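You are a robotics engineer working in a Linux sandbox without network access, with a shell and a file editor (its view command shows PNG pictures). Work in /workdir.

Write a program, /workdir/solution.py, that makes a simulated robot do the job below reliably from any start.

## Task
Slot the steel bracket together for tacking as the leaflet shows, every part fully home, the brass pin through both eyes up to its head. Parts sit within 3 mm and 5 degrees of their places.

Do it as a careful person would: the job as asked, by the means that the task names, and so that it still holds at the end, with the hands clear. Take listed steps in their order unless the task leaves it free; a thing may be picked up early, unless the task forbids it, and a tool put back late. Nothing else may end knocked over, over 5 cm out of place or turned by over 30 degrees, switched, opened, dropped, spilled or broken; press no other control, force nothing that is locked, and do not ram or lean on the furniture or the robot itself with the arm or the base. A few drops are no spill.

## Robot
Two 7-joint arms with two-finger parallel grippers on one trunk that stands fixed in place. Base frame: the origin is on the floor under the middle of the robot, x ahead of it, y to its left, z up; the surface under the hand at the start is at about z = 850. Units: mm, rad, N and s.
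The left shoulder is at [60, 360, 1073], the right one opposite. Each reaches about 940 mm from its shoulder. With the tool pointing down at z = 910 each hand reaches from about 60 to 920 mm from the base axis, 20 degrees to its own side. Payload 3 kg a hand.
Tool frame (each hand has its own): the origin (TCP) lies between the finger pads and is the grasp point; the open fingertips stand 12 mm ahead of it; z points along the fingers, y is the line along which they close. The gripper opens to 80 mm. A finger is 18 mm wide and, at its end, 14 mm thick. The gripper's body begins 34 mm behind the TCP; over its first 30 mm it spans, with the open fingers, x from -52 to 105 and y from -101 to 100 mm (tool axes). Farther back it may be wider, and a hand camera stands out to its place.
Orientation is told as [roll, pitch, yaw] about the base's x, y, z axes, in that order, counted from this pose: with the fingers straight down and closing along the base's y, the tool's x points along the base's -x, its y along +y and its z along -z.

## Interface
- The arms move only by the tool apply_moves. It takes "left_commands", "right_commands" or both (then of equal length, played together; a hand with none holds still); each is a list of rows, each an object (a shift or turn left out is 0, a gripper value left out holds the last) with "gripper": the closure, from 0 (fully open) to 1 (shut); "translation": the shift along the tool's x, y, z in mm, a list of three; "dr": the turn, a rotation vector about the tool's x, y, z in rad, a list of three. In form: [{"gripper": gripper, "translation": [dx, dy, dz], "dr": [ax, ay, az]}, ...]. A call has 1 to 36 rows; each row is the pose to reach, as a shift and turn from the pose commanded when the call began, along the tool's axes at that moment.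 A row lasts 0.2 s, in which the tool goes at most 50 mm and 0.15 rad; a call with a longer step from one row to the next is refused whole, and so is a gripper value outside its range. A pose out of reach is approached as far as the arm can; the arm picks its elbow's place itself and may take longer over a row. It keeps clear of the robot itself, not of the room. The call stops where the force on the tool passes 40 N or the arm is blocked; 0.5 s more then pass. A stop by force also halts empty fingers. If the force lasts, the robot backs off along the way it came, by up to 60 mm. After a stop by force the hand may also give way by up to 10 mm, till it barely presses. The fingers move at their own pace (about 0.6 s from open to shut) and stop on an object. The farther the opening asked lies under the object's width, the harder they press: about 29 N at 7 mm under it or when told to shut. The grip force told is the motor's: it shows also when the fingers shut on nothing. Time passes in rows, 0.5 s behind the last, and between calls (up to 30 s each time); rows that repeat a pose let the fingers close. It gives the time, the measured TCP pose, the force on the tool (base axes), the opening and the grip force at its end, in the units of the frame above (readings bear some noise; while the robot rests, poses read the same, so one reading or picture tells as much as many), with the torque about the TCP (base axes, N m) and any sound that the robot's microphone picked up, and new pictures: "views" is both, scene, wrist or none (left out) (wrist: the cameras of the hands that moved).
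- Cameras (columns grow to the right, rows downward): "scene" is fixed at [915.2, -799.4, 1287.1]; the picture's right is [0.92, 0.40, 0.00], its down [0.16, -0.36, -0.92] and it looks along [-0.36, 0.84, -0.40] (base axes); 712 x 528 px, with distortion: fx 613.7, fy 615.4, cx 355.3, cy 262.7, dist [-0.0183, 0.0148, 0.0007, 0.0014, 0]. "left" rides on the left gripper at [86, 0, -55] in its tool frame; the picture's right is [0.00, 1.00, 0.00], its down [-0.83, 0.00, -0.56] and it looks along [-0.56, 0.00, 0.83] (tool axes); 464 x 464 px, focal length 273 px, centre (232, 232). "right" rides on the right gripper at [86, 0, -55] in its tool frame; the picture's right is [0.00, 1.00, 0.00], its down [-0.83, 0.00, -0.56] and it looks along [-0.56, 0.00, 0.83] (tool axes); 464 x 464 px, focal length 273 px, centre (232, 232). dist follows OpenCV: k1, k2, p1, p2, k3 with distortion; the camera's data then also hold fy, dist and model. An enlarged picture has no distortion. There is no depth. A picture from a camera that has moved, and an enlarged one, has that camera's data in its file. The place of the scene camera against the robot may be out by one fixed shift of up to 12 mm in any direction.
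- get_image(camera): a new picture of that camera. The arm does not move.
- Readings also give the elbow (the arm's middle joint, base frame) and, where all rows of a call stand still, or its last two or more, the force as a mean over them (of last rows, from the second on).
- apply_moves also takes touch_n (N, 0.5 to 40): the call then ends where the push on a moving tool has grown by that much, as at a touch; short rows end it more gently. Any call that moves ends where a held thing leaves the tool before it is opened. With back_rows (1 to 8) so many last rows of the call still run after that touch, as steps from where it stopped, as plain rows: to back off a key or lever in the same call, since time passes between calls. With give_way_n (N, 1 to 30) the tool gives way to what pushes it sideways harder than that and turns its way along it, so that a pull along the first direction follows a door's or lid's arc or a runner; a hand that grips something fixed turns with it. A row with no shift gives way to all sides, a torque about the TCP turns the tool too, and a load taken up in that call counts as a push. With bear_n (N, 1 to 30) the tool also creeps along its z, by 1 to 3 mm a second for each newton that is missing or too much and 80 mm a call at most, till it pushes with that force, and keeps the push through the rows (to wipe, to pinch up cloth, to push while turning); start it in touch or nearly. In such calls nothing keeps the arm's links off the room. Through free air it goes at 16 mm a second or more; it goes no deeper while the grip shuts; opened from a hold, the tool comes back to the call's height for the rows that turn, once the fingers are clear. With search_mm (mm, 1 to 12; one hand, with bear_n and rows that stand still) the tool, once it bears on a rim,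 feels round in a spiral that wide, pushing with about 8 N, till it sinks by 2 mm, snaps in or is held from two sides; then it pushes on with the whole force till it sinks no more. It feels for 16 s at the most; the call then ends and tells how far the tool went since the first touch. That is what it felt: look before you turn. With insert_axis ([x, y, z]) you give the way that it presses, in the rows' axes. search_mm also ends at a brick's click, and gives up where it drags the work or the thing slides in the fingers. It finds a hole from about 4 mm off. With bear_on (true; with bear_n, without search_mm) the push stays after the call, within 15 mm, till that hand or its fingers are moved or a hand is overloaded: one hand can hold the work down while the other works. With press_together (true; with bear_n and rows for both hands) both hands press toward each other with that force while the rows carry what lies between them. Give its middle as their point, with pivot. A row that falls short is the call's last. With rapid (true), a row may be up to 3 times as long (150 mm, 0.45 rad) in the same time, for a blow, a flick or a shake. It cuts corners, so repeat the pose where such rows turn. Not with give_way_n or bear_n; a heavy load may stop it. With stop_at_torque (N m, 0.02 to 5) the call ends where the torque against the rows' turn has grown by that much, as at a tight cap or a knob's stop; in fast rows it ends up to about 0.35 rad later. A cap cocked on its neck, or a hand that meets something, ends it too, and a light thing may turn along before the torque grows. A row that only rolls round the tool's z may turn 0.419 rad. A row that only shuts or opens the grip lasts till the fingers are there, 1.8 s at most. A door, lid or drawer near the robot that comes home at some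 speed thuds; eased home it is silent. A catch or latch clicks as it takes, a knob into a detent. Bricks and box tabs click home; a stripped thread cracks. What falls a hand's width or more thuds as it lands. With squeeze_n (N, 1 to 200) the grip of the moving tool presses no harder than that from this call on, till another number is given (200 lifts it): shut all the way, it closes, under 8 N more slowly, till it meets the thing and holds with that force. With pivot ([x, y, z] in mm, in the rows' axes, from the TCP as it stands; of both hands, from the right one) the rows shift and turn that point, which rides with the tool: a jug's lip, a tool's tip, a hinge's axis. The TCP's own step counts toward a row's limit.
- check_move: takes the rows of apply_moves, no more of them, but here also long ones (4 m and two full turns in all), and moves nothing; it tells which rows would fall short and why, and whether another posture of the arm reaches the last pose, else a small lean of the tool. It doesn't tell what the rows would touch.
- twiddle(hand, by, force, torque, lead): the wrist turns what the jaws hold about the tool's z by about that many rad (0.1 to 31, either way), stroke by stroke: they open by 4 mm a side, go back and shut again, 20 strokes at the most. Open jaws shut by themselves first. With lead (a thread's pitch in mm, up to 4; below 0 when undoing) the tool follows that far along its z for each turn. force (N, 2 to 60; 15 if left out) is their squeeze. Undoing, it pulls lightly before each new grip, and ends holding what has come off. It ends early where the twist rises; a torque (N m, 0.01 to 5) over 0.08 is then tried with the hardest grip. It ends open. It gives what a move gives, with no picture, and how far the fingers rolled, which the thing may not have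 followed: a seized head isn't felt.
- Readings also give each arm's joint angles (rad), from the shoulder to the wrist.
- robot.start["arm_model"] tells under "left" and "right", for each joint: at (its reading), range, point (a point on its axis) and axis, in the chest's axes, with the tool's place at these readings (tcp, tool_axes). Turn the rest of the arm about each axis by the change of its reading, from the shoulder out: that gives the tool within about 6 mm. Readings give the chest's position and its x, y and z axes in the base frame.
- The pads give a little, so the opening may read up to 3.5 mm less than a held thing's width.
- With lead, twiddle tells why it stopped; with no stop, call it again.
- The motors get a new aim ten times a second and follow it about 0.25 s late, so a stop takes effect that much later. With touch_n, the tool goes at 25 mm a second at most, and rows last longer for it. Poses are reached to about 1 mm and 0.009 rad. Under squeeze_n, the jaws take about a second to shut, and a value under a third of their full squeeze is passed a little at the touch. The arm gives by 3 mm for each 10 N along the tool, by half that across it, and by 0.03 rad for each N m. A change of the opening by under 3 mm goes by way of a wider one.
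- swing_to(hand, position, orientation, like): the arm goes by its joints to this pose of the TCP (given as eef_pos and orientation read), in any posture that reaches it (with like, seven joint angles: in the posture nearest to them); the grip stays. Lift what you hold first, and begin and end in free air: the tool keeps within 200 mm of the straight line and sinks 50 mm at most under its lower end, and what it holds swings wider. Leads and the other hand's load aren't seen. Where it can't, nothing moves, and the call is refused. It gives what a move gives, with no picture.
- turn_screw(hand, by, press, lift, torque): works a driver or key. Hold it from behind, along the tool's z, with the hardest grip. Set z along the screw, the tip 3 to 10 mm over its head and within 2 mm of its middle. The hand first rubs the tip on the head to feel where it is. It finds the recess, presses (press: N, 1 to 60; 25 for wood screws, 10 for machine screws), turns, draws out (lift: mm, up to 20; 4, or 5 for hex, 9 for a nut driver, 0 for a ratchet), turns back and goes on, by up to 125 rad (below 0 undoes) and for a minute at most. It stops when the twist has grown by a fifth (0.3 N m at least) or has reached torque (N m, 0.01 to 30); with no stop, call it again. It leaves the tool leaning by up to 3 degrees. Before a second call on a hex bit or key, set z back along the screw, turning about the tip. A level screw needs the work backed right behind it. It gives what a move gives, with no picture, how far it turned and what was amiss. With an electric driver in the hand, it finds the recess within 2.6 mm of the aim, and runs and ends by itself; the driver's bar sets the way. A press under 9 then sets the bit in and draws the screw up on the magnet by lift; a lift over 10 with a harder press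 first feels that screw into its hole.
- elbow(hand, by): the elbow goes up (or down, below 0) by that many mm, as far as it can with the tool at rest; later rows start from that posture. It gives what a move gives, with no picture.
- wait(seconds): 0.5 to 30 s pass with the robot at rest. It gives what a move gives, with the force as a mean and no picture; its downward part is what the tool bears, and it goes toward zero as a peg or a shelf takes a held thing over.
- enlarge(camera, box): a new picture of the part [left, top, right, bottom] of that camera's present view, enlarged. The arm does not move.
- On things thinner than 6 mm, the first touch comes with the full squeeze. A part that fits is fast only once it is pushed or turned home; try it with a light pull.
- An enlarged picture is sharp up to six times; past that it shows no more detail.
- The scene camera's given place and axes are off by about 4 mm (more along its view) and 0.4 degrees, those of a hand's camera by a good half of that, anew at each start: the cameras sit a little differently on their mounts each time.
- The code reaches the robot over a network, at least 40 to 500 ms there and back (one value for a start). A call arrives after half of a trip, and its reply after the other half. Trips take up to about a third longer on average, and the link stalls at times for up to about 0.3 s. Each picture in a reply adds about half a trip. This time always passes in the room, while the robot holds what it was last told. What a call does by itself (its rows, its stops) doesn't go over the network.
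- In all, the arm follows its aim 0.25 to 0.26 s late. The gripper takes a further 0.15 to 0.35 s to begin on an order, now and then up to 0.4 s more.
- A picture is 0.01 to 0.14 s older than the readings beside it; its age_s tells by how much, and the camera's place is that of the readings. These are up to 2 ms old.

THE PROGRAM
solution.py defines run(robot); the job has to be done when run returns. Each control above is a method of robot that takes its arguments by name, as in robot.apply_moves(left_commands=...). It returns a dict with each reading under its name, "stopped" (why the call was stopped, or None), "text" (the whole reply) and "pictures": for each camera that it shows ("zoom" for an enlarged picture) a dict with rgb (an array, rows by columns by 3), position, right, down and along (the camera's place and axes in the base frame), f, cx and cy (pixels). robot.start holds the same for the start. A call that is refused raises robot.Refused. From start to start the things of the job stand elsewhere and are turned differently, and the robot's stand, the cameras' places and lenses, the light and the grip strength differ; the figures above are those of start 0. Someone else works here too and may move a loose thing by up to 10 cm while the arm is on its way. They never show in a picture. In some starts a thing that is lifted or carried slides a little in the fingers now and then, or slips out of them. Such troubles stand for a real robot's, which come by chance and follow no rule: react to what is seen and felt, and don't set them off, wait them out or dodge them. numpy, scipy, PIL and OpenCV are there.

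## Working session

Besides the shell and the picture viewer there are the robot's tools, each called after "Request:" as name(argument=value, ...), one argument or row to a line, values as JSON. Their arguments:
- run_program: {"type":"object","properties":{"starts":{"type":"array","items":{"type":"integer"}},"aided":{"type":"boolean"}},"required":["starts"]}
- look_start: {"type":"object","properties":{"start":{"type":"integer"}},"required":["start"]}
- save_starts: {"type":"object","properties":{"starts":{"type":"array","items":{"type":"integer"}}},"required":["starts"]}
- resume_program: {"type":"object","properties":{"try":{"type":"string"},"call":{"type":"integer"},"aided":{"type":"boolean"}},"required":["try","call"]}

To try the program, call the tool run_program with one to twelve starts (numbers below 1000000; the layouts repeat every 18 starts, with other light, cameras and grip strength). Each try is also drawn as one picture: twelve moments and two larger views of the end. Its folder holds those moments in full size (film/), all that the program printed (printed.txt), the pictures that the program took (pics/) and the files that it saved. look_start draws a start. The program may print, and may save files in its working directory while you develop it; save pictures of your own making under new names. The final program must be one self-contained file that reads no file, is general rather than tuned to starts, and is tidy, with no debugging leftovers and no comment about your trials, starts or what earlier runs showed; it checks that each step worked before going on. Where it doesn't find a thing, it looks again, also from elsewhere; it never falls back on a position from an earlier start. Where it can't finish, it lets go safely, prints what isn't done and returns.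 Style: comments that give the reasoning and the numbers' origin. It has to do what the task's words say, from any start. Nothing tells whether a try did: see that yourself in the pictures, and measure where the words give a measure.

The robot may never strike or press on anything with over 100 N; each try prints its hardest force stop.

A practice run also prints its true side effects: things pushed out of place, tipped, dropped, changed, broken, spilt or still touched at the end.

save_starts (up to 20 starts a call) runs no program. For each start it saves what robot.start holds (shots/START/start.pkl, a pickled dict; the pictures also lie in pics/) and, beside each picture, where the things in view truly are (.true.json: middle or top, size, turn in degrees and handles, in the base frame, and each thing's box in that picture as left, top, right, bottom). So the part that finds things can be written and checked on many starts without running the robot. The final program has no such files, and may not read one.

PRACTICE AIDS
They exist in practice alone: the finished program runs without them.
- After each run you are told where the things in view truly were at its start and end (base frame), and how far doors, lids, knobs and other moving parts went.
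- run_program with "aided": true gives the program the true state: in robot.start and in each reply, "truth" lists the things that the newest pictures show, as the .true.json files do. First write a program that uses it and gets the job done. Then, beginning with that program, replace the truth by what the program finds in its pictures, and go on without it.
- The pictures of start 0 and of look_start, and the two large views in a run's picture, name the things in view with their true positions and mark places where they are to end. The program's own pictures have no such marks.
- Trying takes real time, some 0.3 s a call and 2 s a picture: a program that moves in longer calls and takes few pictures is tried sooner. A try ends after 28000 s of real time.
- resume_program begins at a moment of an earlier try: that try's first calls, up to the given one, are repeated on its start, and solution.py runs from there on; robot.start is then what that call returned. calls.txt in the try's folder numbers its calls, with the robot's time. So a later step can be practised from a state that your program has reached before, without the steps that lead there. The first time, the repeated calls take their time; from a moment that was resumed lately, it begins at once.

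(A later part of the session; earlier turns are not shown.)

```bash
cd /workdir/dev; cat p1_geom.py p2_models.py
```

```text
import collections
import copy
import functools
import itertools

import cv2
import numpy as np
from scipy.optimize import least_squares
from scipy.spatial.transform import Rotation

# ---------------------------------------------------------------------------
# Poses: 4 x 4 matrices, mm and rad.
# ---------------------------------------------------------------------------
PI = np.pi
UP = np.array([0.0, 0.0, 1.0])
inv = np.linalg.inv
norm = np.linalg.norm


def unit(v):
    return np.asarray(v, float) / max(norm(v), 1e-9)


def wrap(angle, period=2 * PI):
    return (angle + period / 2) % period - period / 2


def shift(x=0.0, y=0.0, z=0.0):
    T = np.eye(4)
    T[:3, 3] = x, y, z
    return T


def turn(x=0.0, y=0.0, z=0.0):
    """The pose that turns by this rotation vector."""
    T = np.eye(4)
    T[:3, :3] = cv2.Rodrigues(np.array([x, y, z], float))[0]
    return T


def flat(x, y, z, yaw=0.0):
    return shift(x, y, z) @ turn(z=yaw)


def from_twist(v):
    T = turn(*v[3:])
    T[:3, 3] = v[:3]
    return T


def to_twist(T):
    return np.r_[T[:3, 3], Rotation.from_matrix(T[:3, :3]).as_rotvec()]


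def apply(T, points):
    return np.asarray(points, float) @ T[:3, :3].T + T[:3, 3]


def heading(T):
    return np.arctan2(T[1, 0], T[0, 0])


def level(angle):
    return np.array([np.cos(angle), np.sin(angle), 0.0])


def widened(points, margin):
    """The corners of the points' box, grown by the margin."""
    return np.array(list(itertools.product(*zip(points.min(0) - margin, points.max(0) + margin))))


def raised(T, height):
    return shift(z=height) @ T


# ---------------------------------------------------------------------------
# Solids. Everything is built from prisms, which serve both to predict the
# edges in a picture and to measure the room that the hand has.
# ---------------------------------------------------------------------------
def rectangle(w, h, x=0.0, y=0.0):
    return np.array([[-w, -h], [w, -h], [w, h], [-w, h]]) / 2 + [x, y]


def circle(diameter, x=0.0, y=0.0, n=24):
    a = np.arange(n) * 2 * PI / n
    # The polygon straddles the circle, so that it is not too small on average.
    return np.c_[np.cos(a), np.sin(a)] * diameter / 2 * (1 + (PI / n) ** 2 / 3) + [x, y]


def mirrored(half):
    """A whole outline from its right half, listed from the bottom up."""
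    half = np.array(half, float)
    return np.vstack([half, half[::-1] * [-1, 1]])


class Prism:
    """An anticlockwise outline with holes, drawn out along z of its own frame.

    ends: which ends (-1 low, 1 high) show as edges; step, across: the spacing of edge points.
    """

    def __init__(self, outline, low, high, holes=(), frame=None, step=2.5, across=None, ends=(-1, 1)):
        self.low, self.high, self.ends = low, high, ends
        rings = [np.array(outline, float)] + [np.array(h, float)[::-1] for h in holes]
        self.a = np.vstack(rings)
        self.b = np.vstack([np.roll(r, -1, 0) for r in rings])
        corner, other = np.r_[self.a.min(0), low], np.r_[self.a.max(0), high]
        self.middle, self.half = (corner + other) / 2, (other - corner) / 2
        self.frame, self.edges = np.eye(4), self._edge_samples(rings, step, across or step)
        if frame is not None:
            self._move(frame)

    def _edge_samples(self, rings, step, across):
        """Rows of point, tangent, the two faces' normals and 1 for a real crease."""
        rows = []
        for ring in rings:
            sides = np.roll(ring, -1, 0) - ring
            tangents = np.c_[sides / norm(sides, axis=1)[:, None], np.zeros(len(ring))]
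            normals = np.cross(tangents, UP)
            for i, (corner, side) in enumerate(zip(ring, sides)):
                count = max(1, round(norm(side) / step))
                for s in (np.arange(count) + 0.5) / count:
                    for end in self.ends:
                        z = self.high if end > 0 else self.low
                        rows.append([*(corner + s * side), z, *tangents[i], *(end * UP), *normals[i], 1])
                count = max(1, round((self.high - self.low) / across))
                crease = normals[i] @ normals[i - 1] < 0.85
                for s in (np.arange(count) + 0.5) / count:
                    z = self.low + s * (self.high - self.low)
                    rows.append([*corner, z, *UP, *normals[i - 1], *normals[i], crease])
        return np.array(rows)

    def _move(self, T):
        self.frame, self.edges = T @ self.frame, self.edges.copy()
        for k in (0, 3, 6, 9):
            self.edges[:, k:k + 3] = self.edges[:, k:k + 3] @ T[:3, :3].T
        self.edges[:, :3] += T[:3, 3]
        return self

    def moved(self, T):
        return copy.copy(self)._move(T)

    def _inside(self, xy):
        a, b, y = self.a, self.b, xy[:, 1:]
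        across = a[:, 0] + (y - a[:, 1]) * (b[:, 0] - a[:, 0]) / (b[:, 1] - a[:, 1] + 1e-12)
        return (((a[:, 1] > y) != (b[:, 1] > y)) & (xy[:, :1] < across)).sum(1) % 2 == 1

    def hides(self, T, eye, points):
        """Which points lie behind this prism (its body at T) as seen from the eye."""
        back = inv(T @ self.frame)
        eye = apply(back, eye)
        ray = apply(back, points) - eye + 1e-9
        t0, t1 = (self.middle - self.half - eye) / ray, (self.middle + self.half - eye) / ray
        enter = np.maximum(np.minimum(t0, t1).max(1), 0)
        leave = np.minimum(np.maximum(t0, t1).min(1), 1)
        hidden = enter < leave
        k = np.flatnonzero(hidden)
        if len(k):
            # Within the bounding box the ray is a segment in the outline's plane.
            p = eye[:2] + ray[k, :2] * enter[k, None]
            d = ray[k, :2] * (leave - enter)[k, None]
            e, w = self.b - self.a, self.a - p[:, None]
            den = d[:, :1] * e[:, 1] - d[:, 1:] * e[:, 0] + 1e-12
            s = (w[..., 0] * e[:, 1] - w[..., 1] * e[:, 0]) / den
            u = (w[..., 0] * d[:, 1:] - w[..., 1] * d[:, :1]) / den
            crosses = ((s > 0) & (s < 1) & (u >= 0) & (u <= 1)).any(1)
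            hidden[k] = crosses | self._inside(p + d / 2)
        return hidden

    def distance(self, T, points, limit):
        """Signed distances of points from this prism, exact where under the limit."""
        p = apply(inv(T @ self.frame), points)
        outside = np.abs(p - self.middle) - self.half
        result = np.maximum(np.maximum(outside[:, 0], outside[:, 1]), outside[:, 2])
        k = np.flatnonzero(result < limit)
        if len(k):
            e, w = self.b - self.a, p[k, None, :2] - self.a
            s = np.clip((w * e).sum(2) / (e * e).sum(1), 0, 1)
            d = np.sqrt(((w - s[..., None] * e) ** 2).sum(2).min(1))
            d = np.where(self._inside(p[k, :2]), -d, d)
            h = outside[k, 2]
            result[k] = np.where((d > 0) & (h > 0), np.hypot(d, h), np.maximum(d, h))
        return result


def joined(bodies):
    """One shape of several bodies (a shape and its pose), in the frame of the first."""
    back = inv(bodies[0][1])
    return [prism.moved(back @ T) for shape, T in bodies for prism in shape]


def block(sx, sy, low, high, x=0.0, y=0.0, step=2.5):
    return Prism(rectangle(sx, sy, x, y), low, high, step=step)


# ---------------------------------------------------------------------------
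# The kit. Sizes are in mm, measured in enlarged pictures of the parts; the
# places are those of the leaflet's view from above. Each slot and hole is 1 mm
# larger than what goes into it.
# ---------------------------------------------------------------------------
TABLE_Z = 850.0
SHEET = 6.0     # webs, ribs, gussets and lugs
SLAB = 8.0      # foot plate and deck
TAB = 7.5       # how far tabs and the boss's spigot stand out
LEAD = 1.5      # chamfer on tabs and notches, in the sheet's plane only
HEIGHT = 50.0   # webs and ribs, without tabs
EYE = 24.0      # the lugs' eyes above the deck
PIN_HEAD = 20.0
RIB_X, WEB_Y, TAB_X, GUSSET_X, LUG_X = 44.0, 18.0, 22.0, 66.0, 16.0
HOLE = np.array([78.0, 42.0])


def tab(x, width, z, out):
    """Outline of a tab on the edge at z, pointing up (1) or down (-1), left to right."""
    left, right, end = x - width / 2, x + width / 2, z + out * TAB
    return [(left, z), (left, end - out * LEAD), (left + LEAD, end),
            (right - LEAD, end), (right, end - out * LEAD), (right, z)]


def notch(x, z, inward):
    """Outline of a halving notch, left to right."""
    left, right, end = x - 3.5, x + 3.5, z + inward * HEIGHT / 2
    return [(left - LEAD, z), (left, z + inward * LEAD), (left, end),
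            (right, end), (right, z + inward * LEAD), (right + LEAD, z)]


def sheet(outline, holes=()):
    """An upright part: x along it, y across it, z up from the edge that it stands on."""
    return [Prism(outline, -SHEET / 2, SHEET / 2, holes, turn(x=PI / 2), step=2.0, across=1.0)]


WEB_SLOTS = [rectangle(17, 7, sx * TAB_X, sy * WEB_Y) for sx in (-1, 1) for sy in (-1, 1)]
WEB_TOP = notch(0, HEIGHT, -1)[3:] + tab(TAB_X, 16, HEIGHT, 1) + notch(RIB_X, HEIGHT, -1)
LUG_TOP = [(20 * np.cos(a), EYE + 20 * np.sin(a)) for a in np.linspace(0, PI, 17)]
ALONG_X = turn(y=PI / 2)
SHAPES = {
    # z = 0 on its upper face
    "plate": [Prism(rectangle(200, 130), -SLAB, 0, WEB_SLOTS
                    + [rectangle(23, 7, s * GUSSET_X) for s in (-1, 1)]
                    + [circle(17, *s * HOLE) for s in (-1, 1)], step=3.0)],
    "web": sheet(mirrored(tab(TAB_X, 16, 0, -1) + [(60, 0), (60, HEIGHT)] + WEB_TOP[::-1])),
    "rib": sheet(mirrored(notch(WEB_Y, 0, 1) + [(52, 0), (52, 10), (28, HEIGHT)])),
    # x = 0 in the middle of its tab, the toe toward +x
    "gusset": sheet([(-19, 0)] + tab(0, 22, 0, -1) + [(21, 0), (21, 17.6), (-5, 44), (-19, 44)]),
    "lug": sheet([(-20, 0)] + tab(0, 20, 0, -1) + [(20, 0)] + LUG_TOP, [circle(13, 0, EYE)]),
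    # z = 0 on its lower face
    "deck": [Prism(rectangle(124, 56), 0, SLAB,
                   WEB_SLOTS + [rectangle(7, 21, s * LUG_X) for s in (-1, 1)])],
    # z = 0 at the shoulder, the spigot below
    "boss": [Prism(circle(24), 0, 13.5, [circle(11, n=16)]), Prism(circle(16, n=16), -TAB, 0)],
    # x = 0 at the shoulder, the shank along +x; its last 6 mm are a cone
    "pin": [Prism(circle(19.5), -19.4, 0, frame=ALONG_X, across=1.5),
            Prism(circle(11.6), 0, 41, frame=ALONG_X, across=1.5, ends=()),
            Prism(circle(7.5, n=12), 45, 47, frame=ALONG_X, step=1.0, ends=(1,))],
}

# The rack has z = 0 on its board. A row of long parts and a row of short ones
# stand between wooden rails, 45 mm apart.
BOARD = 12.0
RACK_HALF = (120.0, 170.0)
LONG_X, SHORT_X, FIRST_Y, PITCH = -45.0, 80.0, -145.0, 45.0
RACKED = (
    [("web", shift(LONG_X, FIRST_Y + PITCH * i, TAB)) for i in (0, 1)]
    + [("rib", shift(LONG_X, FIRST_Y + PITCH * i, 0)) for i in (2, 3, 4)]
    + [("gusset", shift(SHORT_X, FIRST_Y + PITCH * i, TAB)) for i in (0, 1)]
    + [("lug", shift(SHORT_X, FIRST_Y + PITCH * i, TAB)) for i in (2, 3)]
    + [("deck", shift(LONG_X, 105, 10)), ("pin", flat(86, 147, 10, PI))])
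RAIL_LENGTH = {"web": 100, "rib": 90, "gusset": 36, "lug": 36}
SHAPES["rack"] = (
    [block(2 * RACK_HALF[0], 2 * RACK_HALF[1], -BOARD, 0, step=5.0)]
    + [block(RAIL_LENGTH[kind], 5, 0, 12, T[0, 3], T[1, 3] + side * 6, step=5.0)
       for kind, T in RACKED if kind in RAIL_LENGTH for side in (-1, 1)]
    + [Prism(rectangle(32, 32, SHORT_X, y), 0, 8, [circle(18, SHORT_X, y)]) for y in (37, 93)])
# The leaflet is an A3 sheet that leans back by 27 degrees; its frame is in the middle of
# its foot line, with y toward its back.
LEAFLET_FACE = turn(x=PI / 2 - 0.47)
SHAPES["leaflet"] = [Prism(rectangle(420, 297, 0, 148.5), -2, 0, frame=LEAFLET_FACE, step=8.0)]
# The bare table, in the rack's frame: from its edges at this x and y to the leaflet, and to the
# bench's own clamp and work, which are up to 195 mm high. The hands keep out of there, and
# away from the monitor that hangs beyond the rack's far end.
EDGE_X, EDGE_Y, FIXTURES_X = -130.0, -450.0, 425.0
SHAPES["fixtures"] = [block(300, 330, -BOARD, 195 - BOARD, FIXTURES_X + 150, -15, step=15.0),
                      block(600, 100, 150, 560, step=30.0).moved(flat(-225, 585, 0, -0.35))]
SHAPES["kit"] = joined([(SHAPES["rack"], np.eye(4))] + [(SHAPES[kind], T) for kind, T in RACKED])

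# The leaflet's steps: each kind of part with its seats in the plate's frame. The
# bracket looks the same after half a turn, so the pin may go in from either end.
HALF_TURNS = [turn(), turn(z=PI)]
SEATS = {
    "web": [half @ shift(y=WEB_Y) for half in HALF_TURNS],
    "rib": [flat(x, 0, 0, PI / 2) for x in (0, RIB_X, -RIB_X)],
    "gusset": [half @ shift(GUSSET_X) for half in HALF_TURNS],
    "boss": [half @ shift(*HOLE) for half in HALF_TURNS],
    "deck": [shift(z=HEIGHT)],
    "lug": [flat(x, 0, HEIGHT + SLAB, PI / 2) for x in (LUG_X, -LUG_X)],
    "pin": [half @ shift(-LUG_X - SHEET / 2, 0, HEIGHT + SLAB + EYE) for half in HALF_TURNS],
}
COUNT = {"web": 2, "rib": 3, "gusset": 2, "boss": 2, "deck": 1, "lug": 2, "pin": 1}
# The turns after which a part fits its seat again.
SYMMETRIES = {kind: HALF_TURNS for kind in ("web", "rib", "deck", "lug")}
SYMMETRIES.update(gusset=[turn()], pin=[turn()], boss=[turn(z=k * PI / 12) for k in range(24)])


class Thing:
    def __init__(self, kind, T):
        self.kind, self.shape, self.T = kind, SHAPES[kind], T
        self.seat = None        # one of SEATS, once it is home
        self.origin = T         # where it was last taken from
        self.edges = np.vstack([prism.edges[:, :3] for prism in self.shape])

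    @property
    def body(self):
        return self.shape, self.T

    @property
    def points(self):
        return apply(self.T, self.edges)

    @property
    def middle(self):
        return apply(self.T, (self.edges.min(0) + self.edges.max(0)) / 2)

    @property
    def place(self):
        return self.T[:3, 3]
```

```bash
cd /workdir/dev; cat p3_vision.py p4_find.py
```

```text
# ---------------------------------------------------------------------------
# Vision: the edges of a solid are drawn into the pictures, and its pose is
# moved until they lie on the pictures' edges. A "body" is a shape and its pose.
# ---------------------------------------------------------------------------
FOUND = 0.38    # support: a true pose has 0.5 to 0.9 of its edges confirmed, a false one under 0.3
FAINT = 0.27    # enough for the rack and the leaflet: they are large, and many of their edges are weak
SURE = 0.52     # more than the plate gets with only two of its sides in place


def edge_field(image):
    """Each pixel's edge as a vector at twice its angle (so that the sign of the
    contrast drops out), of length near 1 on the crest of any clear edge."""
    xx = yy = xy = 0
    # Steel against wood differs more in hue than in brightness.
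    for channel in (image.mean(2), 1.5 * (image[..., 0] - image[..., 2])):
        gx, gy = (cv2.Sobel(channel, cv2.CV_32F, *d, scale=1 / 8) for d in ((1, 0), (0, 1)))
        xx, yy, xy = xx + gx * gx, yy + gy * gy, xy + gx * gy
    energy = xx + yy + 1e-6
    noise = max(0.35 ** 2, float(np.percentile(energy, 40)))
    crest = energy / cv2.dilate(energy, np.ones((3, 3), np.uint8))
    return np.dstack([xx - yy, 2 * xy]) * (crest / (energy + 25 * noise))[..., None]


def doubled(normals):
    return np.c_[normals[:, 0] ** 2 - normals[:, 1] ** 2, 2 * normals[:, 0] * normals[:, 1]]


class View:
    """What a camera at this pose can show; blockers are the hand's own fingers."""

    def __init__(self, given, f, size, mount, blockers=()):
        self.given, self.mount = given, mount   # the pose as told, and its correction
        self.f, self.size, self.centre = f, np.array(size), np.array(size) / 2
        self.blockers = list(blockers)

    @property
    def pose(self):
        return self.given @ self.mount

    def project(self, points, pose=None):
        p = apply(inv(self.pose if pose is None else pose), points)
        return self.centre + self.f * p[..., :2] / np.maximum(p[..., 2:], 1.0)

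    def shows(self, points, others=(), border=4):
        """Which points are inside the picture and not behind one of the other bodies."""
        uv, eye = self.project(points), self.pose[:3, 3]
        seen = ((uv > border) & (uv < self.size - border)).all(1)
        for shape, T in list(others) + self.blockers:
            for prism in shape:
                k = np.flatnonzero(seen)
                seen[k] = ~prism.hides(T, eye, points[k])
        return seen


class Picture(View):
    def __init__(self, data, mount):
        u, _, vt = np.linalg.svd(np.column_stack([data["right"], data["down"], data["along"]]))
        given = shift(*data["position"])
        given[:3, :3] = u @ vt
        self.rgb = np.asarray(data["rgb"])
        super().__init__(given, float(data["f"]), self.rgb.shape[1::-1], mount)
        self.centre = np.array([data["cx"], data["cy"]], float)
        # The square root evens out the contrast of dark and light areas.
        self.image = cv2.GaussianBlur(16 * np.sqrt(self.rgb.astype(np.float32) + 4), (0, 0), 0.7)

    def field(self):
        return edge_field(self.image)

    def sample(self, uv, image=None):
        uv = uv.astype(np.float32) - 0.5     # pixel centres lie at half numbers
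        return cv2.remap(self.image if image is None else image, uv[..., 0], uv[..., 1],
                         cv2.INTER_LINEAR, borderMode=cv2.BORDER_REPLICATE)


class Edges:
    """The edges of a shape that one picture should show, as points with normals."""

    def __init__(self, picture, shape, T, others):
        self.picture = picture
        rows = np.vstack([prism.edges for prism in shape])
        to_eye = apply(inv(T), picture.pose[:3, 3]) - rows[:, :3]
        front1 = (rows[:, 6:9] * to_eye).sum(1) > 0
        front2 = (rows[:, 9:12] * to_eye).sum(1) > 0
        keep = (front1 != front2) | (front1 & (rows[:, 12] > 0))
        # An edge seen end on has no direction in the picture.
        keep &= np.abs((rows[:, 3:6] * to_eye).sum(1)) < 0.97 * norm(to_eye, axis=1)
        rows = rows[keep]
        lifted = apply(T, rows[:, :3] + 0.15 * (rows[:, 6:9] + rows[:, 9:12]))
        rows = rows[picture.shows(lifted, [(shape, T)] + list(others))]
        self.points = rows[:, :3]
        self.uv = picture.project(apply(T, self.points))
        along = picture.project(apply(T, self.points + 0.2 * rows[:, 3:6])) - self.uv
        length = norm(along, axis=1)[:, None] + 1e-9
        self.normal = along[:, ::-1] / length * [-1, 1]
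        self.stride = along / length * np.clip(length * 2, 0.6, 3)
        self.scale = picture.f / apply(inv(picture.pose) @ T, self.points)[:, 2]    # px a mm

    def offsets(self, T, pose=None):
        """How far (px) the edges move along their normals if the shape is at T."""
        return ((self.picture.project(apply(T, self.points), pose) - self.uv) * self.normal).sum(1)

    def weights(self, T, spans):
        """How much each point tells of a shift along the axes that have a span, from 0 to 1."""
        return norm([self.offsets(T @ shift(*axis)) / self.scale
                     for axis, span in zip(np.eye(3), spans) if span], axis=0)

    def match(self, spread):
        """The picture's edge within about `spread` mm of each point: its offset (px) and merit."""
        sigma = np.maximum(spread * self.scale, 1.2)[:, None]
        reach = int(np.clip(2.5 * np.median(sigma) + 3, 7, 60))
        steps = np.arange(-2 * reach - 1, 2 * reach + 2) / 2
        line = self.uv[:, None] + steps[:, None] * self.normal[:, None]
        colour = np.mean([self.picture.sample(line + k * self.stride[:, None])
                          for k in (-2, -1, 0, 1, 2)], 0)
        change, steps = colour[:, 2:] - colour[:, :-2], steps[1:-1]
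        g = np.hypot(change.mean(2), 1.5 * (change[..., 0] - change[..., 2]))
        noise = max(0.35, float(np.percentile(g, 30)))
        peak = np.zeros(g.shape, bool)
        peak[:, 1:-1] = (g[:, 1:-1] >= g[:, :-2]) & (g[:, 1:-1] > g[:, 2:])
        merit = peak * g ** 2 / (g ** 2 + (5 * noise) ** 2) * np.exp(-0.5 * (steps / sigma) ** 2)
        # A ripple on the flank of a stronger edge does not count.
        merit *= (g / (cv2.dilate(g, np.ones((1, 7), np.uint8)) + 1e-6)) ** 2
        rows, k = np.arange(len(g)), np.clip(merit.argmax(1), 1, g.shape[1] - 2)
        before, at, after = g[rows, k - 1], g[rows, k], g[rows, k + 1]
        fine = 0.25 * (before - after) / np.minimum(before - 2 * at + after, -1e-6)
        return steps[k] + np.clip(fine, -0.5, 0.5), merit[rows, k]


def edges_in(pictures, shape, T, others):
    found = [Edges(p, shape, T, others) for p in pictures]
    return [e for e in found if len(e.points) >= 4]


def search(pictures, shape, T, others, spans, step):
    """The best pose on a grid around T, and its mean edge score.

    spans: how far each of its six numbers may be out; step: the grid's width in mm.
    """
    radius = max(norm(prism.edges[:, :3], axis=1).max() for prism in shape)
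    steps = [step] * 3 + [1.5 * step / radius] * 3
    axes = [np.arange(-round(s / d), round(s / d) + 1) * d for s, d in zip(spans, steps)]
    twists = np.stack(np.meshgrid(*axes), -1).reshape(-1, 6)
    poses = np.tile(np.eye(4), (len(twists), 1, 1))
    poses[:, :3, :3] = Rotation.from_rotvec(twists[:, 3:]).as_matrix()
    poses[:, :3, 3] = twists[:, :3]
    poses = T @ poses
    total, count = np.zeros(len(poses)), 1
    for e in edges_in(pictures, shape, T, others):
        picture, thin = e.picture, 1 + len(e.points) * len(poses) // 2_000_000
        sigma = max(0.7, 0.5 * step * np.median(e.scale))
        field = cv2.GaussianBlur(picture.field, (0, 0), sigma) * np.hypot(1, 1.4 * sigma)
        seen = (inv(picture.pose) @ poses).astype(np.float32)
        p = e.points[::thin].astype(np.float32) @ seen[:, :3, :3].transpose(0, 2, 1) + seen[:, None, :3, 3]
        uv = picture.centre.astype(np.float32) + picture.f * p[..., :2] / np.maximum(p[..., 2:], 1)
        u, v = (np.clip(uv[..., k], 0, picture.size[k] - 1).astype(np.int32) for k in (0, 1))
        weights = e.weights(T, spans)
        total += thin * np.einsum("pnk,nk->p", field[v, u], (doubled(e.normal) * weights[:, None])[::thin])
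        count += weights.sum()
    best = np.argmax(total - 1e-6 * norm(twists / steps, axis=1))
    return poses[best], total[best] / count


def refine(pictures, shape, T, others, freedom, spreads=(1.0, 0.5, 0.3, 0.2)):
    """Draws the pose T onto the edges. freedom: how far each of its six numbers may be out."""
    start, freedom = T, np.maximum(freedom, 1e-5)
    for spread in spreads:
        sets = edges_in(pictures, shape, T, others)
        if not sets:
            break
        target, merit = np.concatenate([e.match(spread) for e in sets], axis=1)
        sigma = np.concatenate([np.maximum(spread * e.scale, 1.0) for e in sets]) * 0.6
        nudges = np.array([0.1, 0.1, 0.1, 0.002, 0.002, 0.002])
        J = np.column_stack([np.concatenate([e.offsets(T @ from_twist(d)) for e in sets])
                             for d in np.diag(nudges)]) / nudges
        so_far, step = to_twist(inv(start) @ T), np.zeros(6)
        for _ in range(6):
            weight = merit / sigma ** 2 / (1 + ((target - J @ step) / sigma) ** 2) ** 2
            step = np.linalg.solve(J.T @ (J * weight[:, None]) + np.diag(freedom ** -2.0),
                                   J.T @ (weight * target) - so_far / freedom ** 2)
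        T = T @ from_twist(step)
    return T


def support(pictures, shape, T, others, spans=(1, 1, 1)):
    """The share of the shape's edges in view that the pictures confirm."""
    confirmed, expected = 0, 10     # a handful of chance edges is no find
    for e in edges_in(pictures, shape, T, others):
        weights = e.weights(T, spans)
        confirmed, expected = confirmed + e.match(0.3)[1] @ weights, expected + weights.sum()
    return confirmed / expected


def exposure(views, shape, T, others):
    """The share of the shape's edge points that the views should show, about 0.4 at best; 600 count as all."""
    return sum(len(e.points) for e in edges_in(views, shape, T, others)) / min(600, sum(len(p.edges) for p in shape))


def fit(pictures, shape, T, others, spans, slack=(0.3, 0.3, 0.3, 0.001, 0.001, 0.001)):
    """The pose within the spans of T that suits the pictures best, and its support."""
    spans = np.array(spans, float)
    step = max(0.8, spans[:3].max() / 8)
    T = search(pictures, shape, T, others, spans, step)[0]
    if step > 1.3:
        T = search(pictures, shape, T, others, spans / 4, step / 2)[0]
    T = refine(pictures, shape, T, others, np.maximum(spans / 2, slack))
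    return T, support(pictures, shape, T, others)


def in_plane(T, normal, slide, spin):
    """Spans for a body at T that can slide and spin in the plane with this normal."""
    along = np.abs(normal @ T[:3, :3])
    along = along == along.max()
    return np.r_[~along * slide, along * spin]


def solve_mount(pictures, T, others):
    """The camera's true seat on the hand, from pictures of the plate (near T) from all sides."""
    shape, found = SHAPES["plate"], []
    for picture in pictures:
        own, quality = fit([picture], shape, T, others, (13, 13, 10, 0, 0, 0.03), (5, 5, 5, 0.02, 0.02, 0.02))
        note("  own", to_twist(inv(T) @ own), quality)
        if quality > SURE:
            edges = Edges(picture, shape, own, others)
            found.append((edges, *edges.match(0.2)))
    if len(found) < 2:
        return None
    # Unknowns: the plate's x, y and yaw, and the mount, which the task puts at 2 to 3 mm
    # and a quarter of a degree out.
    expected = np.array([20, 20, 0.1, 2, 2, 2, 0.004, 0.004, 0.004])

    def plate(v):
        return T @ flat(v[0], v[1], 0, v[2])

    def residuals(v):
        return np.concatenate([v / expected] + [
            (e.offsets(plate(v), e.picture.given @ from_twist(v[3:])) - at) * np.sqrt(merit)
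            for e, at, merit in found])
    v = least_squares(residuals, np.zeros(9), loss="soft_l1", f_scale=0.4, x_scale=expected).x
    return from_twist(v[3:]), plate(v)


# ---------------------------------------------------------------------------
# Finding things anywhere on the table. The pictures are laid on a level chart,
# where what lies at the chart's height agrees between them and the lamps'
# reflections do not.
# ---------------------------------------------------------------------------
CELL = 2.0
CHART = np.stack(np.meshgrid(np.arange(200, 1100, CELL), np.arange(-620, 440, CELL)), -1)


def chart_points(z, thin=1):
    grid = CHART[::thin, ::thin]
    return np.dstack([grid, np.full(grid.shape[:2], z)])


def coverage(picture, z, others=()):
    """1 for the chart's cells that the picture shows, else 0."""
    points = chart_points(z, 2)
    seen = picture.shows(points.reshape(-1, 3), others).reshape(points.shape[:2]).astype(np.float32)
    return cv2.resize(cv2.erode(seen, np.ones((3, 3))), CHART.shape[1::-1], interpolation=cv2.INTER_NEAREST)


def peaks(score, apart, count):
    """The chart's best cells, at least this many mm apart."""
    score = score.copy()
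    for _ in range(count):
        cell = np.unravel_index(score.argmax(), score.shape)
        if score[cell] <= 0:
            return
        yield cell
        score[norm(CHART - CHART[cell], axis=2) < apart] = 0


def likeness(pictures, prism, z, yaws=(0,)):
    """Charts, one for each yaw, of how well the prism's upper face, level at z, suits the pictures."""
    field, views = 0, 0.5
    for picture in pictures:
        seen = coverage(picture, z)
        field = field + edge_field(picture.sample(picture.project(chart_points(z)))) * seen[..., None]
        views = views + seen
    field = cv2.GaussianBlur(field / views[..., None], (0, 0), 1.3)
    outline, scores = prism.edges[prism.edges[:, 8] > 0.5], []
    radius = int(norm(outline[:, :2], axis=1).max() / CELL) + 2
    for yaw in yaws:
        u, v = np.round(apply(turn(z=yaw), outline[:, :3])[:, :2] / CELL).astype(int).T + radius
        template = np.zeros((2 * radius + 1, 2 * radius + 1, 2), np.float32)
        np.add.at(template, (v, u), doubled(apply(turn(z=yaw), outline[:, 9:12])) / len(outline))
        scores.append(sum(cv2.filter2D(field[..., k], -1, template[..., k]) for k in (0, 1)))
    return np.array(scores)


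def scan(pictures, prism, z, count):
    """Likely poses of a prism, alike after half a turn, whose upper face is level at z."""
    # From one yaw to the next, the outline moves by 3 cells at most.
    yaws = np.linspace(0, PI, int(norm(prism.half[:2]) / CELL), endpoint=False)
    scores = likeness(pictures, prism, z, yaws)
    return [flat(*CHART[cell], z, yaws[scores[:, cell[0], cell[1]].argmax()]) for cell in peaks(scores.max(0), 20, count)]


def best_fit(pictures, shape, guesses, others, spans):
    """The best of the guesses and its support, each fitted in the picture that shows most of it.

    One picture at a time, because a camera that is not yet calibrated puts them a few mm apart.
    """
    best = (None, 0.0)
    for T in guesses:
        sets = edges_in(pictures, shape, T, others)
        if sets:
            picture = max(sets, key=lambda e: np.minimum(e.scale, 1).sum()).picture
            T, quality = fit([picture], shape, T, others, spans)
            # A guess that is mostly hidden is easily confirmed by the edges of what hides it.
            best = max(best, (T, quality * min(1, 5 * exposure([picture], shape, T, others))), key=lambda f: f[1])
    return best


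def knots(pictures, known, z):
    """Charts, at height z, of knots of edges that no known body explains, and of the brightness."""
    logs, views = 0, 1e-12
    for picture in pictures:
        # Reflections are blurred, so they hold little fine detail.
        grey = picture.image.mean(2)
        detail = cv2.GaussianBlur(np.abs(grey - cv2.GaussianBlur(grey, (0, 0), 1.2)), (0, 0), 1.0)
        field = picture.field * (detail / (detail + 3))[..., None]
        for k, (shape, T) in enumerate(known):
            for e in edges_in([picture], shape, T, known[:k] + known[k + 1:]):
                half = e.normal[:, ::-1] * [1, -1] * 2.5 * e.scale[:, None]
                cv2.polylines(field, np.stack([e.uv - half, e.uv + half], 1).astype(np.int32), False, (0, 0), 3)
        layers = picture.sample(picture.project(chart_points(z)), np.dstack([field, norm(field, axis=2), grey]))
        layers = cv2.GaussianBlur(layers, (0, 0), 8 / CELL)
        # Edges that all run one way cancel here.
        knot = np.maximum(layers[..., 2] - norm(layers[..., :2], axis=2), 0)
        # The mean is a geometric one, so that the pictures have to agree. Far ones count for less.
        weight = coverage(picture, z, known) / ((chart_points(z) - picture.pose[:3, 3]) ** 2).sum(2)
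        logs, views = logs + weight * np.log([knot + 0.005, layers[..., 3] / 255]), views + weight
    return np.exp(logs / views) * (views > 1e-9)


def resting_poses(kind):
    """The ways that a part can lie on the plane z = 0 with its middle over the origin, each with
    the span of yaw that it stands for."""
    yaws = [turn(z=k * PI / 8) for k in range(16)]
    if kind == "boss":
        return [(shift(z=TAB), 0), (shift(z=13.5) @ turn(x=PI), 0)] + [
            (yaw @ shift(z=12) @ turn(y=PI / 2) @ shift(z=-3), 0) for yaw in yaws]
    if kind == "pin":   # on the rim of its head and the end of its shank
        return [(yaw @ shift(-13.5, 0, 10) @ turn(y=0.097), PI / 16) for yaw in yaws]
    if kind == "deck":
        return [(yaw, PI / 16) for yaw in yaws[:8]]
    return [(yaw @ shift(z=SHEET / 2) @ turn(x=side * PI / 2) @ shift(z=-22), PI / 16)
            for yaw in yaws for side in ((-1, 1) if kind == "gusset" else (1,))]


def recognise(pictures, kind, spot, floors, others):
    """The resting pose of such a part near the spot that suits the pictures best, and its support."""
    shape, found = SHAPES[kind], []
    span = max(11, 0.5 * max(norm(prism.half) for prism in shape))
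    for floor, (pose, spin) in itertools.product(floors, resting_poses(kind)):
        T = shift(*spot[:2], floor) @ pose
        found.append(search(pictures, shape, T, others, in_plane(T, UP, span, spin), span / 8))
    found.sort(key=lambda f: -f[1])
    # It may rest a little aslant, on the edge of something.
    return max((fit(pictures, shape, T, others, (2, 2, 2, 0, 0, 0), (1, 1, 1, 0.08, 0.08, 0.08)) for T, _ in found[:4]),
               key=lambda f: f[1])
```

```bash
cd /workdir/dev; cat p5_arm.py p6_plan.py
```

```text
# ---------------------------------------------------------------------------
# The arms.
# ---------------------------------------------------------------------------
DOWN = np.diag([-1.0, 1.0, -1.0, 1.0])     # the tool at orientation [0, 0, 0]
FULL_GAP = 80.0
TIP = 12.0              # fingertips ahead of the TCP
LENS = shift(85.6, 0, -54.7) @ turn(y=-0.597) @ turn(z=PI / 2)     # the camera on the hand, nominally
STRETCH = 692.0         # shoulder to wrist: check_move finds the arm stretched at 695


def tool_down(x, y, z, yaw, lean=(0.0, 0.0)):
    """A tool pose. lean: the way that the fingers point off the vertical, its length in rad."""
    return shift(x, y, z) @ turn(lean[1], -lean[0]) @ turn(z=yaw) @ DOWN


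@functools.lru_cache(maxsize=None)
def fingers(gap):
    """Both fingers in the tool frame: the pad, and the shank that slants outward behind it."""
    side = [(0, TIP), (0, -7), (9, -22), (9, -35), (26, -35), (26, -22), (14.5, -7), (14.5, TIP)]
    outline = np.array(side, float) + [gap / 2, 0]
    frame = np.array([[0, 0, 1, 0], [1, 0, 0, 0], [0, 1, 0, 0], [0, 0, 0, 1.0]])
    return [Prism(outline, -9, 9, frame=half @ frame, step=4.0) for half in HALF_TURNS]


# The rest of the hand, from the task's figures and side views: the body, the
# box on its back, the camera on its stalk, and the round flange.
HAND = [
    Prism([(19, -34), (-19, -34), (-27, -75), (-32, -130), (32, -130), (27, -75)], -101, 101,
          frame=turn(x=PI / 2), step=8.0),
    block(26, 36, -82, -45, x=-40, step=8.0),
    Prism([(96, -50), (73, -67), (28, -88), (28, -100), (85, -87), (109, -70)], -14, 14,
          frame=turn(x=PI / 2), step=8.0),
    Prism(circle(110, n=12), -200, -105, step=25.0)]


class Trouble(Exception):
    """A step did not work; the message says how."""


class Arm:
    def __init__(self, robot, side):
        self.robot, self.side = robot, side
        start = robot.start
        self.shoulder = np.array(start["chest position"]) + (
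            np.array(start["arm_model"][side]["point"][0]) @ np.array(start["chest axes"]))
        # The last joint's range is lopsided; this is its middle, as a turn from the arm's plane.
        self.mid_twist = 0.78 if side == "right" else -0.78
        self.mount = np.eye(4)
        self.calibrated = False
        self.part = None        # the thing in the fingers
        self.grip = None        # and its pose in the tool frame
        self.bias = np.zeros(3)
        self._read(start)
        self.aim = self.pose    # rows count from the commanded pose, so it is kept here
        self._align(Picture(start["pictures"][side], self.mount), 1.0)

    def _read(self, reply):
        def get(name):
            return reply[f"{self.side}_{name}"]
        self.pose = shift(*(get("eef_pos") + self.bias))
        self.pose[:3, :3] = Rotation.from_euler("xyz", get("orientation")).as_matrix()
        self.pose = self.pose @ DOWN
        self.force = np.array(reply.get(f"{self.side}_mean force", get("wrist_force")), float)
        self.gap = float(get("finger_gap"))
        if self.part:
            self.part.T = self.pose @ self.grip

    def _align(self, picture, share):
        """The pose reading is about 1 mm out against the camera's place, which is the finer of the two."""
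        tool = picture.given @ inv(LENS)
        change = share * (tool[:3, 3] - self.pose[:3, 3])
        self.bias, self.aim, self.pose = self.bias + change, shift(*change) @ self.aim, tool
        if self.part:
            self.part.T = self.pose @ self.grip

    # -- reach ---------------------------------------------------------------
    def posture(self, T):
        """Wrist point, forearm direction, mm of stretch to spare, rad of twist to spare.

        Lengths are those of arm_model: upper arm 327, forearm 393, the wrist
        point 207 behind the TCP and 88 to the side. The elbow is taken to be up.
        """
        z = T[:3, 2]
        behind = T[:3, 3] - 207 * z
        wrist = behind - 88 * unit((behind - self.shoulder) * [1, 1, 0])
        for _ in range(2):
            span = norm(wrist - self.shoulder)
            out = (wrist - self.shoulder) / span
            bend = np.arccos(np.clip((393 ** 2 + span ** 2 - 327 ** 2) / (2 * 393 * span), -1, 1))
            forearm = np.cos(bend + 0.21) * out - np.sin(bend + 0.21) * unit(UP - out[2] * out)
            link = unit(forearm - (forearm @ z) * z)
            wrist = behind - 88 * link
        twist = np.arctan2(-link @ T[:3, 1], -link @ T[:3, 0])
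        span = norm(wrist - self.shoulder)
        # Near the robot's own trunk, or with the tool in line with the forearm, it moves badly.
        cramped = min(span - 280, 600 * (0.96 - forearm @ z))
        return wrist, forearm, min(STRETCH - span, cramped), 2.65 - abs(wrap(twist - self.mid_twist))

    def reaches(self, *poses):
        return all(min(self.posture(T)[2:]) >= 0 for T in poses)

    def bearing(self, point):
        """The angle of the level direction from the shoulder to the point."""
        return np.arctan2(point[1] - self.shoulder[1], point[0] - self.shoulder[0])

    def distance(self, points):
        return norm(np.asarray(points)[..., :2] - self.shoulder[:2], axis=-1)

    def drawn_in(self, T):
        """The pose, moved toward the shoulder as far as the arm's length asks."""
        for _ in range(3):
            wrist = self.posture(T)[0]
            excess = norm(wrist - self.shoulder) - STRETCH
            if excess <= 0:
                break
            T = shift(*-(excess + 1) * level(self.bearing(wrist))) @ T
        return T

    def coordinates(self, T):
        """Position, yaw and lean, with the yaw counted so that it never crosses the joint's stop."""
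        z = T[:3, 2]
        lean = unit(z[:2]) * np.arccos(np.clip(-z[2], -1, 1))
        yaw = heading(inv(turn(lean[1], -lean[0])) @ T @ DOWN)
        middle = self.bearing(T[:3, 3] - 207 * z) + self.mid_twist
        return np.r_[T[:3, 3], middle + wrap(yaw - middle), lean]

    # -- moving --------------------------------------------------------------
    def play(self, poses, gap=None, pressing=False, **options):
        """One call through these poses. Returns why it was stopped, or None."""
        rows = []
        for T in poses:
            twist = to_twist(inv(self.aim) @ T)
            rows.append({"translation": twist[:3].tolist(), "dr": twist[3:].tolist()})
        if gap is not None:
            rows[0]["gripper"] = float(np.clip(1 - gap / FULL_GAP, 0, 1))
        try:
            reply = self.robot.apply_moves(**{f"{self.side}_commands": rows}, **options)
        except self.robot.Refused as refusal:
            return f"refused: {refusal}"
        self._read(reply)
        self.reply = reply
        # The motors' aim moves in steps of 1 mm and 0.009 rad. Small differences are those
        # steps and are averaged; after a stop or a large difference the reading is the aim,
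        # unless the arm is being made to give.
        error = to_twist(inv(poses[-1]) @ self.pose)
        share = np.full(6, 0.25)
        if pressing and not reply["stopped"]:
            share[:] = 0
        elif norm(error[3:]) > 0.015:
            share[:] = 1
        elif reply["stopped"] or "bear_n" in options or norm(error[:3]) > 2:
            share[:3] = 1
        self.aim = poses[-1] @ from_twist(share * error)
        return reply["stopped"]

    def path(self, waypoints, step):
        """Poses through the waypoints, with a gentle start and end to each leg."""
        poses, here = [], self.coordinates(self.aim)
        for T in waypoints:
            there = self.coordinates(T)
            d = there - here
            length = max(norm(d[:3]) / step, norm(d[3:]) / 0.13)
            count = int(np.ceil(length + 1)) if length > 0.5 else 1
            speeds = np.ones(count)
            speeds[[0, -1]] = 0.5
            for s in np.cumsum(speeds) / speeds.sum():
                c = here + s * d
                poses.append(tool_down(*c[:4], c[4:]))
            here = there
        return poses

    def move(self, *waypoints, step=40.0, rest=0, gap=None, **options):
        """Moves through the waypoints; `rest` more rows let the arm settle."""
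        poses = self.path(waypoints, step)
        poses = [self.drawn_in(T) if step > 30 else T for T in poses[:-1]] + poses[-1:] * (1 + rest)
        for k in range(0, len(poses), 36):
            stopped = self.play(poses[k:k + 36], gap, **options)
            if stopped and "left the tool" in stopped and not self.part:    # late news of a load already missed
                stopped = self.play(poses[k:k + 36], gap, **options)
            if stopped:
                return stopped
            if norm(self.pose[:3, 3] - poses[k:k + 36][-1][:3, 3]) > 15:
                return "the arm fell short"
        return None

    def set_gap(self, gap):
        self.play([self.aim], gap)

    # -- looking -------------------------------------------------------------
    def view(self, T):
        """What the camera would show with the tool at T."""
        whole = self.robot.start["pictures"][self.side]
        blockers = [(fingers(round(self.gap)) + HAND[:1], T)]
        if self.part:
            blockers.append((self.part.shape, T @ self.grip))
        return View(T @ LENS, whole["f"], np.shape(whole["rgb"])[1::-1], self.mount, blockers)

    def picture(self, points=None):
        """A new picture; with points, enlarged as far as keeps them all in it."""
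        view, box = self.view(self.pose), None
        if points is not None:
            size = view.size.min()
            uv = np.clip(view.project(points), 0, size)
            side = int(np.clip(np.ptp(uv, axis=0).max() + 24, size / 6, size))
            corner = np.clip((uv.min(0) + uv.max(0) - side) / 2, 0, size - side).astype(int)
            if side < 0.9 * size:
                box = [int(v) for v in (*corner, *(corner + side))]
        if box:
            data = self.robot.enlarge(camera=self.side, box=box)["pictures"]["zoom"]
        else:
            data = self.robot.get_image(camera=self.side)["pictures"][self.side]
        picture = Picture(data, self.mount)
        self._align(picture, 0.5)
        picture.blockers = self.view(self.pose).blockers[:1]
        return picture

    def facing(self, point, distance, yaw, lean):
        """The tool pose that has the point in the middle of the picture."""
        R = tool_down(0, 0, 0, yaw, lean)
        return shift(*(point - apply(R @ LENS, [0, 0, distance]))) @ R


# ---------------------------------------------------------------------------
# Planning: which arm takes a part, and how.
# ---------------------------------------------------------------------------
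ROOMY = 20.0        # more room than this is not measured


@functools.lru_cache(maxsize=None)
def hand_points(gap):
    return np.vstack([prism.edges[:, :3] for prism in fingers(gap) + HAND])


class Room:
    """Tells how near the hand and the wrist come to these things and to the table."""

    def __init__(self, things, table=True):
        self.floor = TABLE_Z if table else -np.inf
        self.solids = [(prism, thing.T, apply(thing.T, prism.edges[:, :3]))
                       for thing in things for prism in thing.shape]
        self.low = np.reshape([edges.min(0) for _, _, edges in self.solids], (-1, 3))
        self.high = np.reshape([edges.max(0) for _, _, edges in self.solids], (-1, 3))

    def __call__(self, arm, T, gap):
        wrist, forearm = arm.posture(T)[:2]
        # The wrist and the forearm are taken as balls of 62 mm radius.
        balls = np.vstack([wrist - np.outer([0, 60, 120, 180], forearm), apply(T, [0, 0, -207])])
        pieces = [(apply(T, piece.edges[:, :3]), 0, piece) for piece in fingers(round(gap)) + HAND]
        room = ROOMY
        for points, radius, piece in pieces + [(balls, 62, None)]:
            columns = points.T.copy()
            low, high = columns.min(1) - radius, columns.max(1) + radius
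            room = min(room, low[2] - self.floor)
            for k in np.flatnonzero(((self.low < high + room) & (self.high > low - room)).all(1)):
                prism, pose, edges = self.solids[k]
                room = min(room, prism.distance(pose, points, room + radius).min() - radius)
                if piece:
                    room = min(room, piece.distance(T, edges, room).min())
        return room

    def blinds(self, arm, T):
        """Whether something stands between the hand's camera and its TCP."""
        eye = (T @ LENS)[:3, 3]
        return any(prism.hides(pose, eye, T[None, :3, 3])[0]
                   for (prism, pose, _), top in zip(self.solids, self.high[:, 2]) if top > T[2, 3])


# A hold: the TCP's place in the part's frame with y along the jaws' closing line, the width
# between the pads, and a cost that ranks the holds of one kind.
Hold = collections.namedtuple("Hold", "frame width cost")
HOLDS = {
    # The pads end 12 mm under the TCP and are flat up to 7 mm above it.
    "web": [Hold(shift(z=39), SHEET, 0)],
    "rib": [Hold(shift(z=38), SHEET, 0)],
    # No finger fits between a gusset and the webs, so it is held beyond their ends.
    "gusset": [Hold(flat(7, 0, 23, yaw), SHEET, 0) for yaw in (0, PI)],
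    "lug": [Hold(shift(z=35), SHEET, 0)],
    # Off its middle, so that the fingertips pass between two ribs; higher if it lies on the table.
    "deck": [Hold(shift(x, 0, z), 56, z - 7) for x in (-15, 15) for z in (7, 13.5)],
    # A leaning hand needs a higher hold; those beside the axis suit a boss on its side or its head.
    "boss": [Hold(shift(z=14), 24, 0), Hold(shift(z=17.5), 24, 3)]
    + [Hold(shift(x, 0, z), 24, 6) for x in (-5, 5) for z in (10.5, -3)],
    # By the head, best with the point toward the camera.
    "pin": [Hold(flat(-12, 0, z, yaw), 20, cost + 2 * z) for yaw, cost in ((PI, 0), (0, 35)) for z in (2, 4.5)],
}
PIN_BY_ITS_ENDS = [Hold(flat(13.5, 0, z, yaw), 67, z - 5) for z in (5, 7.5) for yaw in (-PI / 2, PI / 2)]
BOSS_BY_ITS_ENDS = [Hold(shift(z=3) @ turn(x=side * PI / 2) @ shift(z=5), 21, 3) for side in (-1, 1)]
Plan = collections.namedtuple("Plan", "cost arm turned grip width goal")


def opening(width):
    """The gap for going down round a part: 8 mm to spare on each side."""
    return min(width + 16, FULL_GAP)


def lean_of(T):
    return np.arccos(np.clip(-T[2, 2], -1, 1))


def plan_transfer(arms, thing, goals, obstacles, holds=None):
    """The easiest way to bring the thing to one of the goals (poses), or None."""
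    room, known = Room(obstacles), {}

    def strain(arm, T, gap):
        """The cost of going straight down to this tool pose; infinite if it cannot be done."""
        key = (arm.side, gap, (np.round(T, 2) + 0.0).tobytes())
        if key not in known:
            stretch, twist = np.min([arm.posture(raised(T, h))[2:] for h in (0, 80)], axis=0)
            spare = room(arm, T, gap) if min(stretch, twist) >= 0 else 0
            if spare > 1:
                spare = min(spare, *(room(arm, raised(T, h), gap) for h in (15, 35, 60)))
            known[key] = np.inf if spare <= 1 else (
                12 * max(0, 1 / spare - 1 / 7) + 0.1 * max(0, 20 - stretch) + 6 * max(0, 0.3 - twist)
                + 20 * room.blinds(arm, T))
        return known[key]

    takes = []
    for hold, symmetry in itertools.product(holds or HOLDS[thing.kind], SYMMETRIES[thing.kind]):
        turned = thing.T @ symmetry
        for pitch in np.radians(np.arange(-140, 141, 5)):
            tool = hold.frame @ turn(y=pitch) @ DOWN
            T = turned @ tool
            # Beyond 0.9 rad the hand's back would be on the table; the jaws stay level.
            if lean_of(T) < 0.9 and abs(T[2, 1]) < 0.13:
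                takes.append((hold.cost + 15 * lean_of(T), turned, tool, hold.width))
    best = Plan(np.inf, *[None] * 5)
    for base, turned, tool, width in sorted(takes, key=lambda take: take[0]):
        if base >= best.cost:
            break
        for arm in arms:
            take = turned @ tool
            cost = base + 0.5 * (not arm.calibrated) + strain(arm, take, opening(width))
            for goal in goals if cost < best.cost else []:
                put = goal @ tool
                if lean_of(put) < 0.9:
                    total = cost + 5 * lean_of(put) + 0.5 * abs(arm.coordinates(put)[3] - arm.coordinates(take)[3])
                    if total < best.cost:
                        total += strain(arm, put, width + 10)
                    if total < best.cost:
                        best = Plan(total, arm, turned, inv(tool), width, goal)
    return best if best.arm else None


# ---------------------------------------------------------------------------
# The plate is often too far off for upright hands. It is too wide to grip, so it
# is slid: both fingertips rake it by an edge, or one hooks into a hole and tows it.
# On the table a point is a complex number, and a stance is a pair of them: a middle
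# and a unit turn.
# ---------------------------------------------------------------------------
EASY_REACH = 750.0      # from the shoulder; an upright hand gets to 765 at carrying height


def point_of(v):
    return v[0] + 1j * v[1]


def stance_of(T):
    return np.array([point_of(T[:2, 3]), np.exp(1j * heading(T))])


def pose_of(stance, z):
    return flat(stance[0].real, stance[0].imag, z, np.angle(stance[1]))


def placed(stances, points):
    """Where these points of a body lie, in each of its stances."""
    return stances[..., :1] + stances[..., 1:] * np.asarray(points)


def outside(stances, points, half=(100, 65)):
    """How far the points lie outside a rectangle (the plate) in these stances."""
    local = (points - stances[..., 0]) / stances[..., 1]
    x, y = np.abs(local.real) - half[0], np.abs(local.imag) - half[1]
    return np.hypot(np.maximum(x, 0), np.maximum(y, 0)) + np.minimum(np.maximum(x, y), 0)


PLATE_RIM = np.concatenate([np.linspace(point_of(a), point_of(b), 6, endpoint=False) for a, b in zip(
    rectangle(200, 130), np.roll(rectangle(200, 130), -1, 0))])


# The legs: the point that is drawn and its way, both in the plate's frame, and 1 for a hook.
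# A rake keeps the plate straight within a quarter radian of the edge's normal. A hook creeps
# out over some 200 mm, and would jackknife the plate if it pushed.
LEGS = np.array(
    [(edge, -edge / abs(edge) * length * np.exp(1j * off), 0)
     for edge in (100, -100, 65j, -65j) for length in (40, 90, 150) for off in (-0.25, 0, 0.25)]
    + [(hole, hole / abs(hole) * length * np.exp(1j * off), 1)
       for hole in (point_of(HOLE), -point_of(HOLE)) for length in (50, 100) for off in np.arange(-6, 7) * 0.3])


def towed(stances, legs, steps=6):
    """The plate's stances along a leg. Hooked, it trails like a cart on a shaft of 165 mm, as measured."""
    spin, track = stances[..., 1], []
    points, ways, hooks = legs[..., 0], legs[..., 1] * spin, legs[..., 2].real
    start = stances[..., 0] + spin * points
    for k in range(1, steps + 1):
        spin = spin * np.exp(1j * hooks * (ways / steps / (spin * points) * np.abs(points)).imag / 165)
        track.append(np.stack([start + ways * k / steps - spin * points, spin], -1))
    return np.stack(track, -2)


def towing_pose(plate, leg, off, lean, flip, roll):
    """The open hand's pose at the start of a leg, for the plate at this pose.

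    It leans against the way; off turns it from there, flip puts its camera on the upper side.
    """
    point, way, hooks = leg
    against = np.angle(-way if hooks else point) + off
    R = tool_down(0, 0, 0, against + flip, lean * level(against)) @ turn(x=roll)
    corners = apply(R, [[x, y, TIP] for x in (-9, 9) for y in (-47.25, 47.25)])
    lowest = corners[corners[:, 2] < corners[:, 2].min() + 0.1].mean(0)
    # A hook's tip slants, so it starts 2 mm short of the hole's middle; a rake starts 8 mm behind the edge.
    aside = -2 * level(against) if hooks else 8 * level(against) + (2.8 - SLAB) * UP
    return plate @ shift(point.real, point.imag) @ shift(*(aside - lowest)) @ R
```

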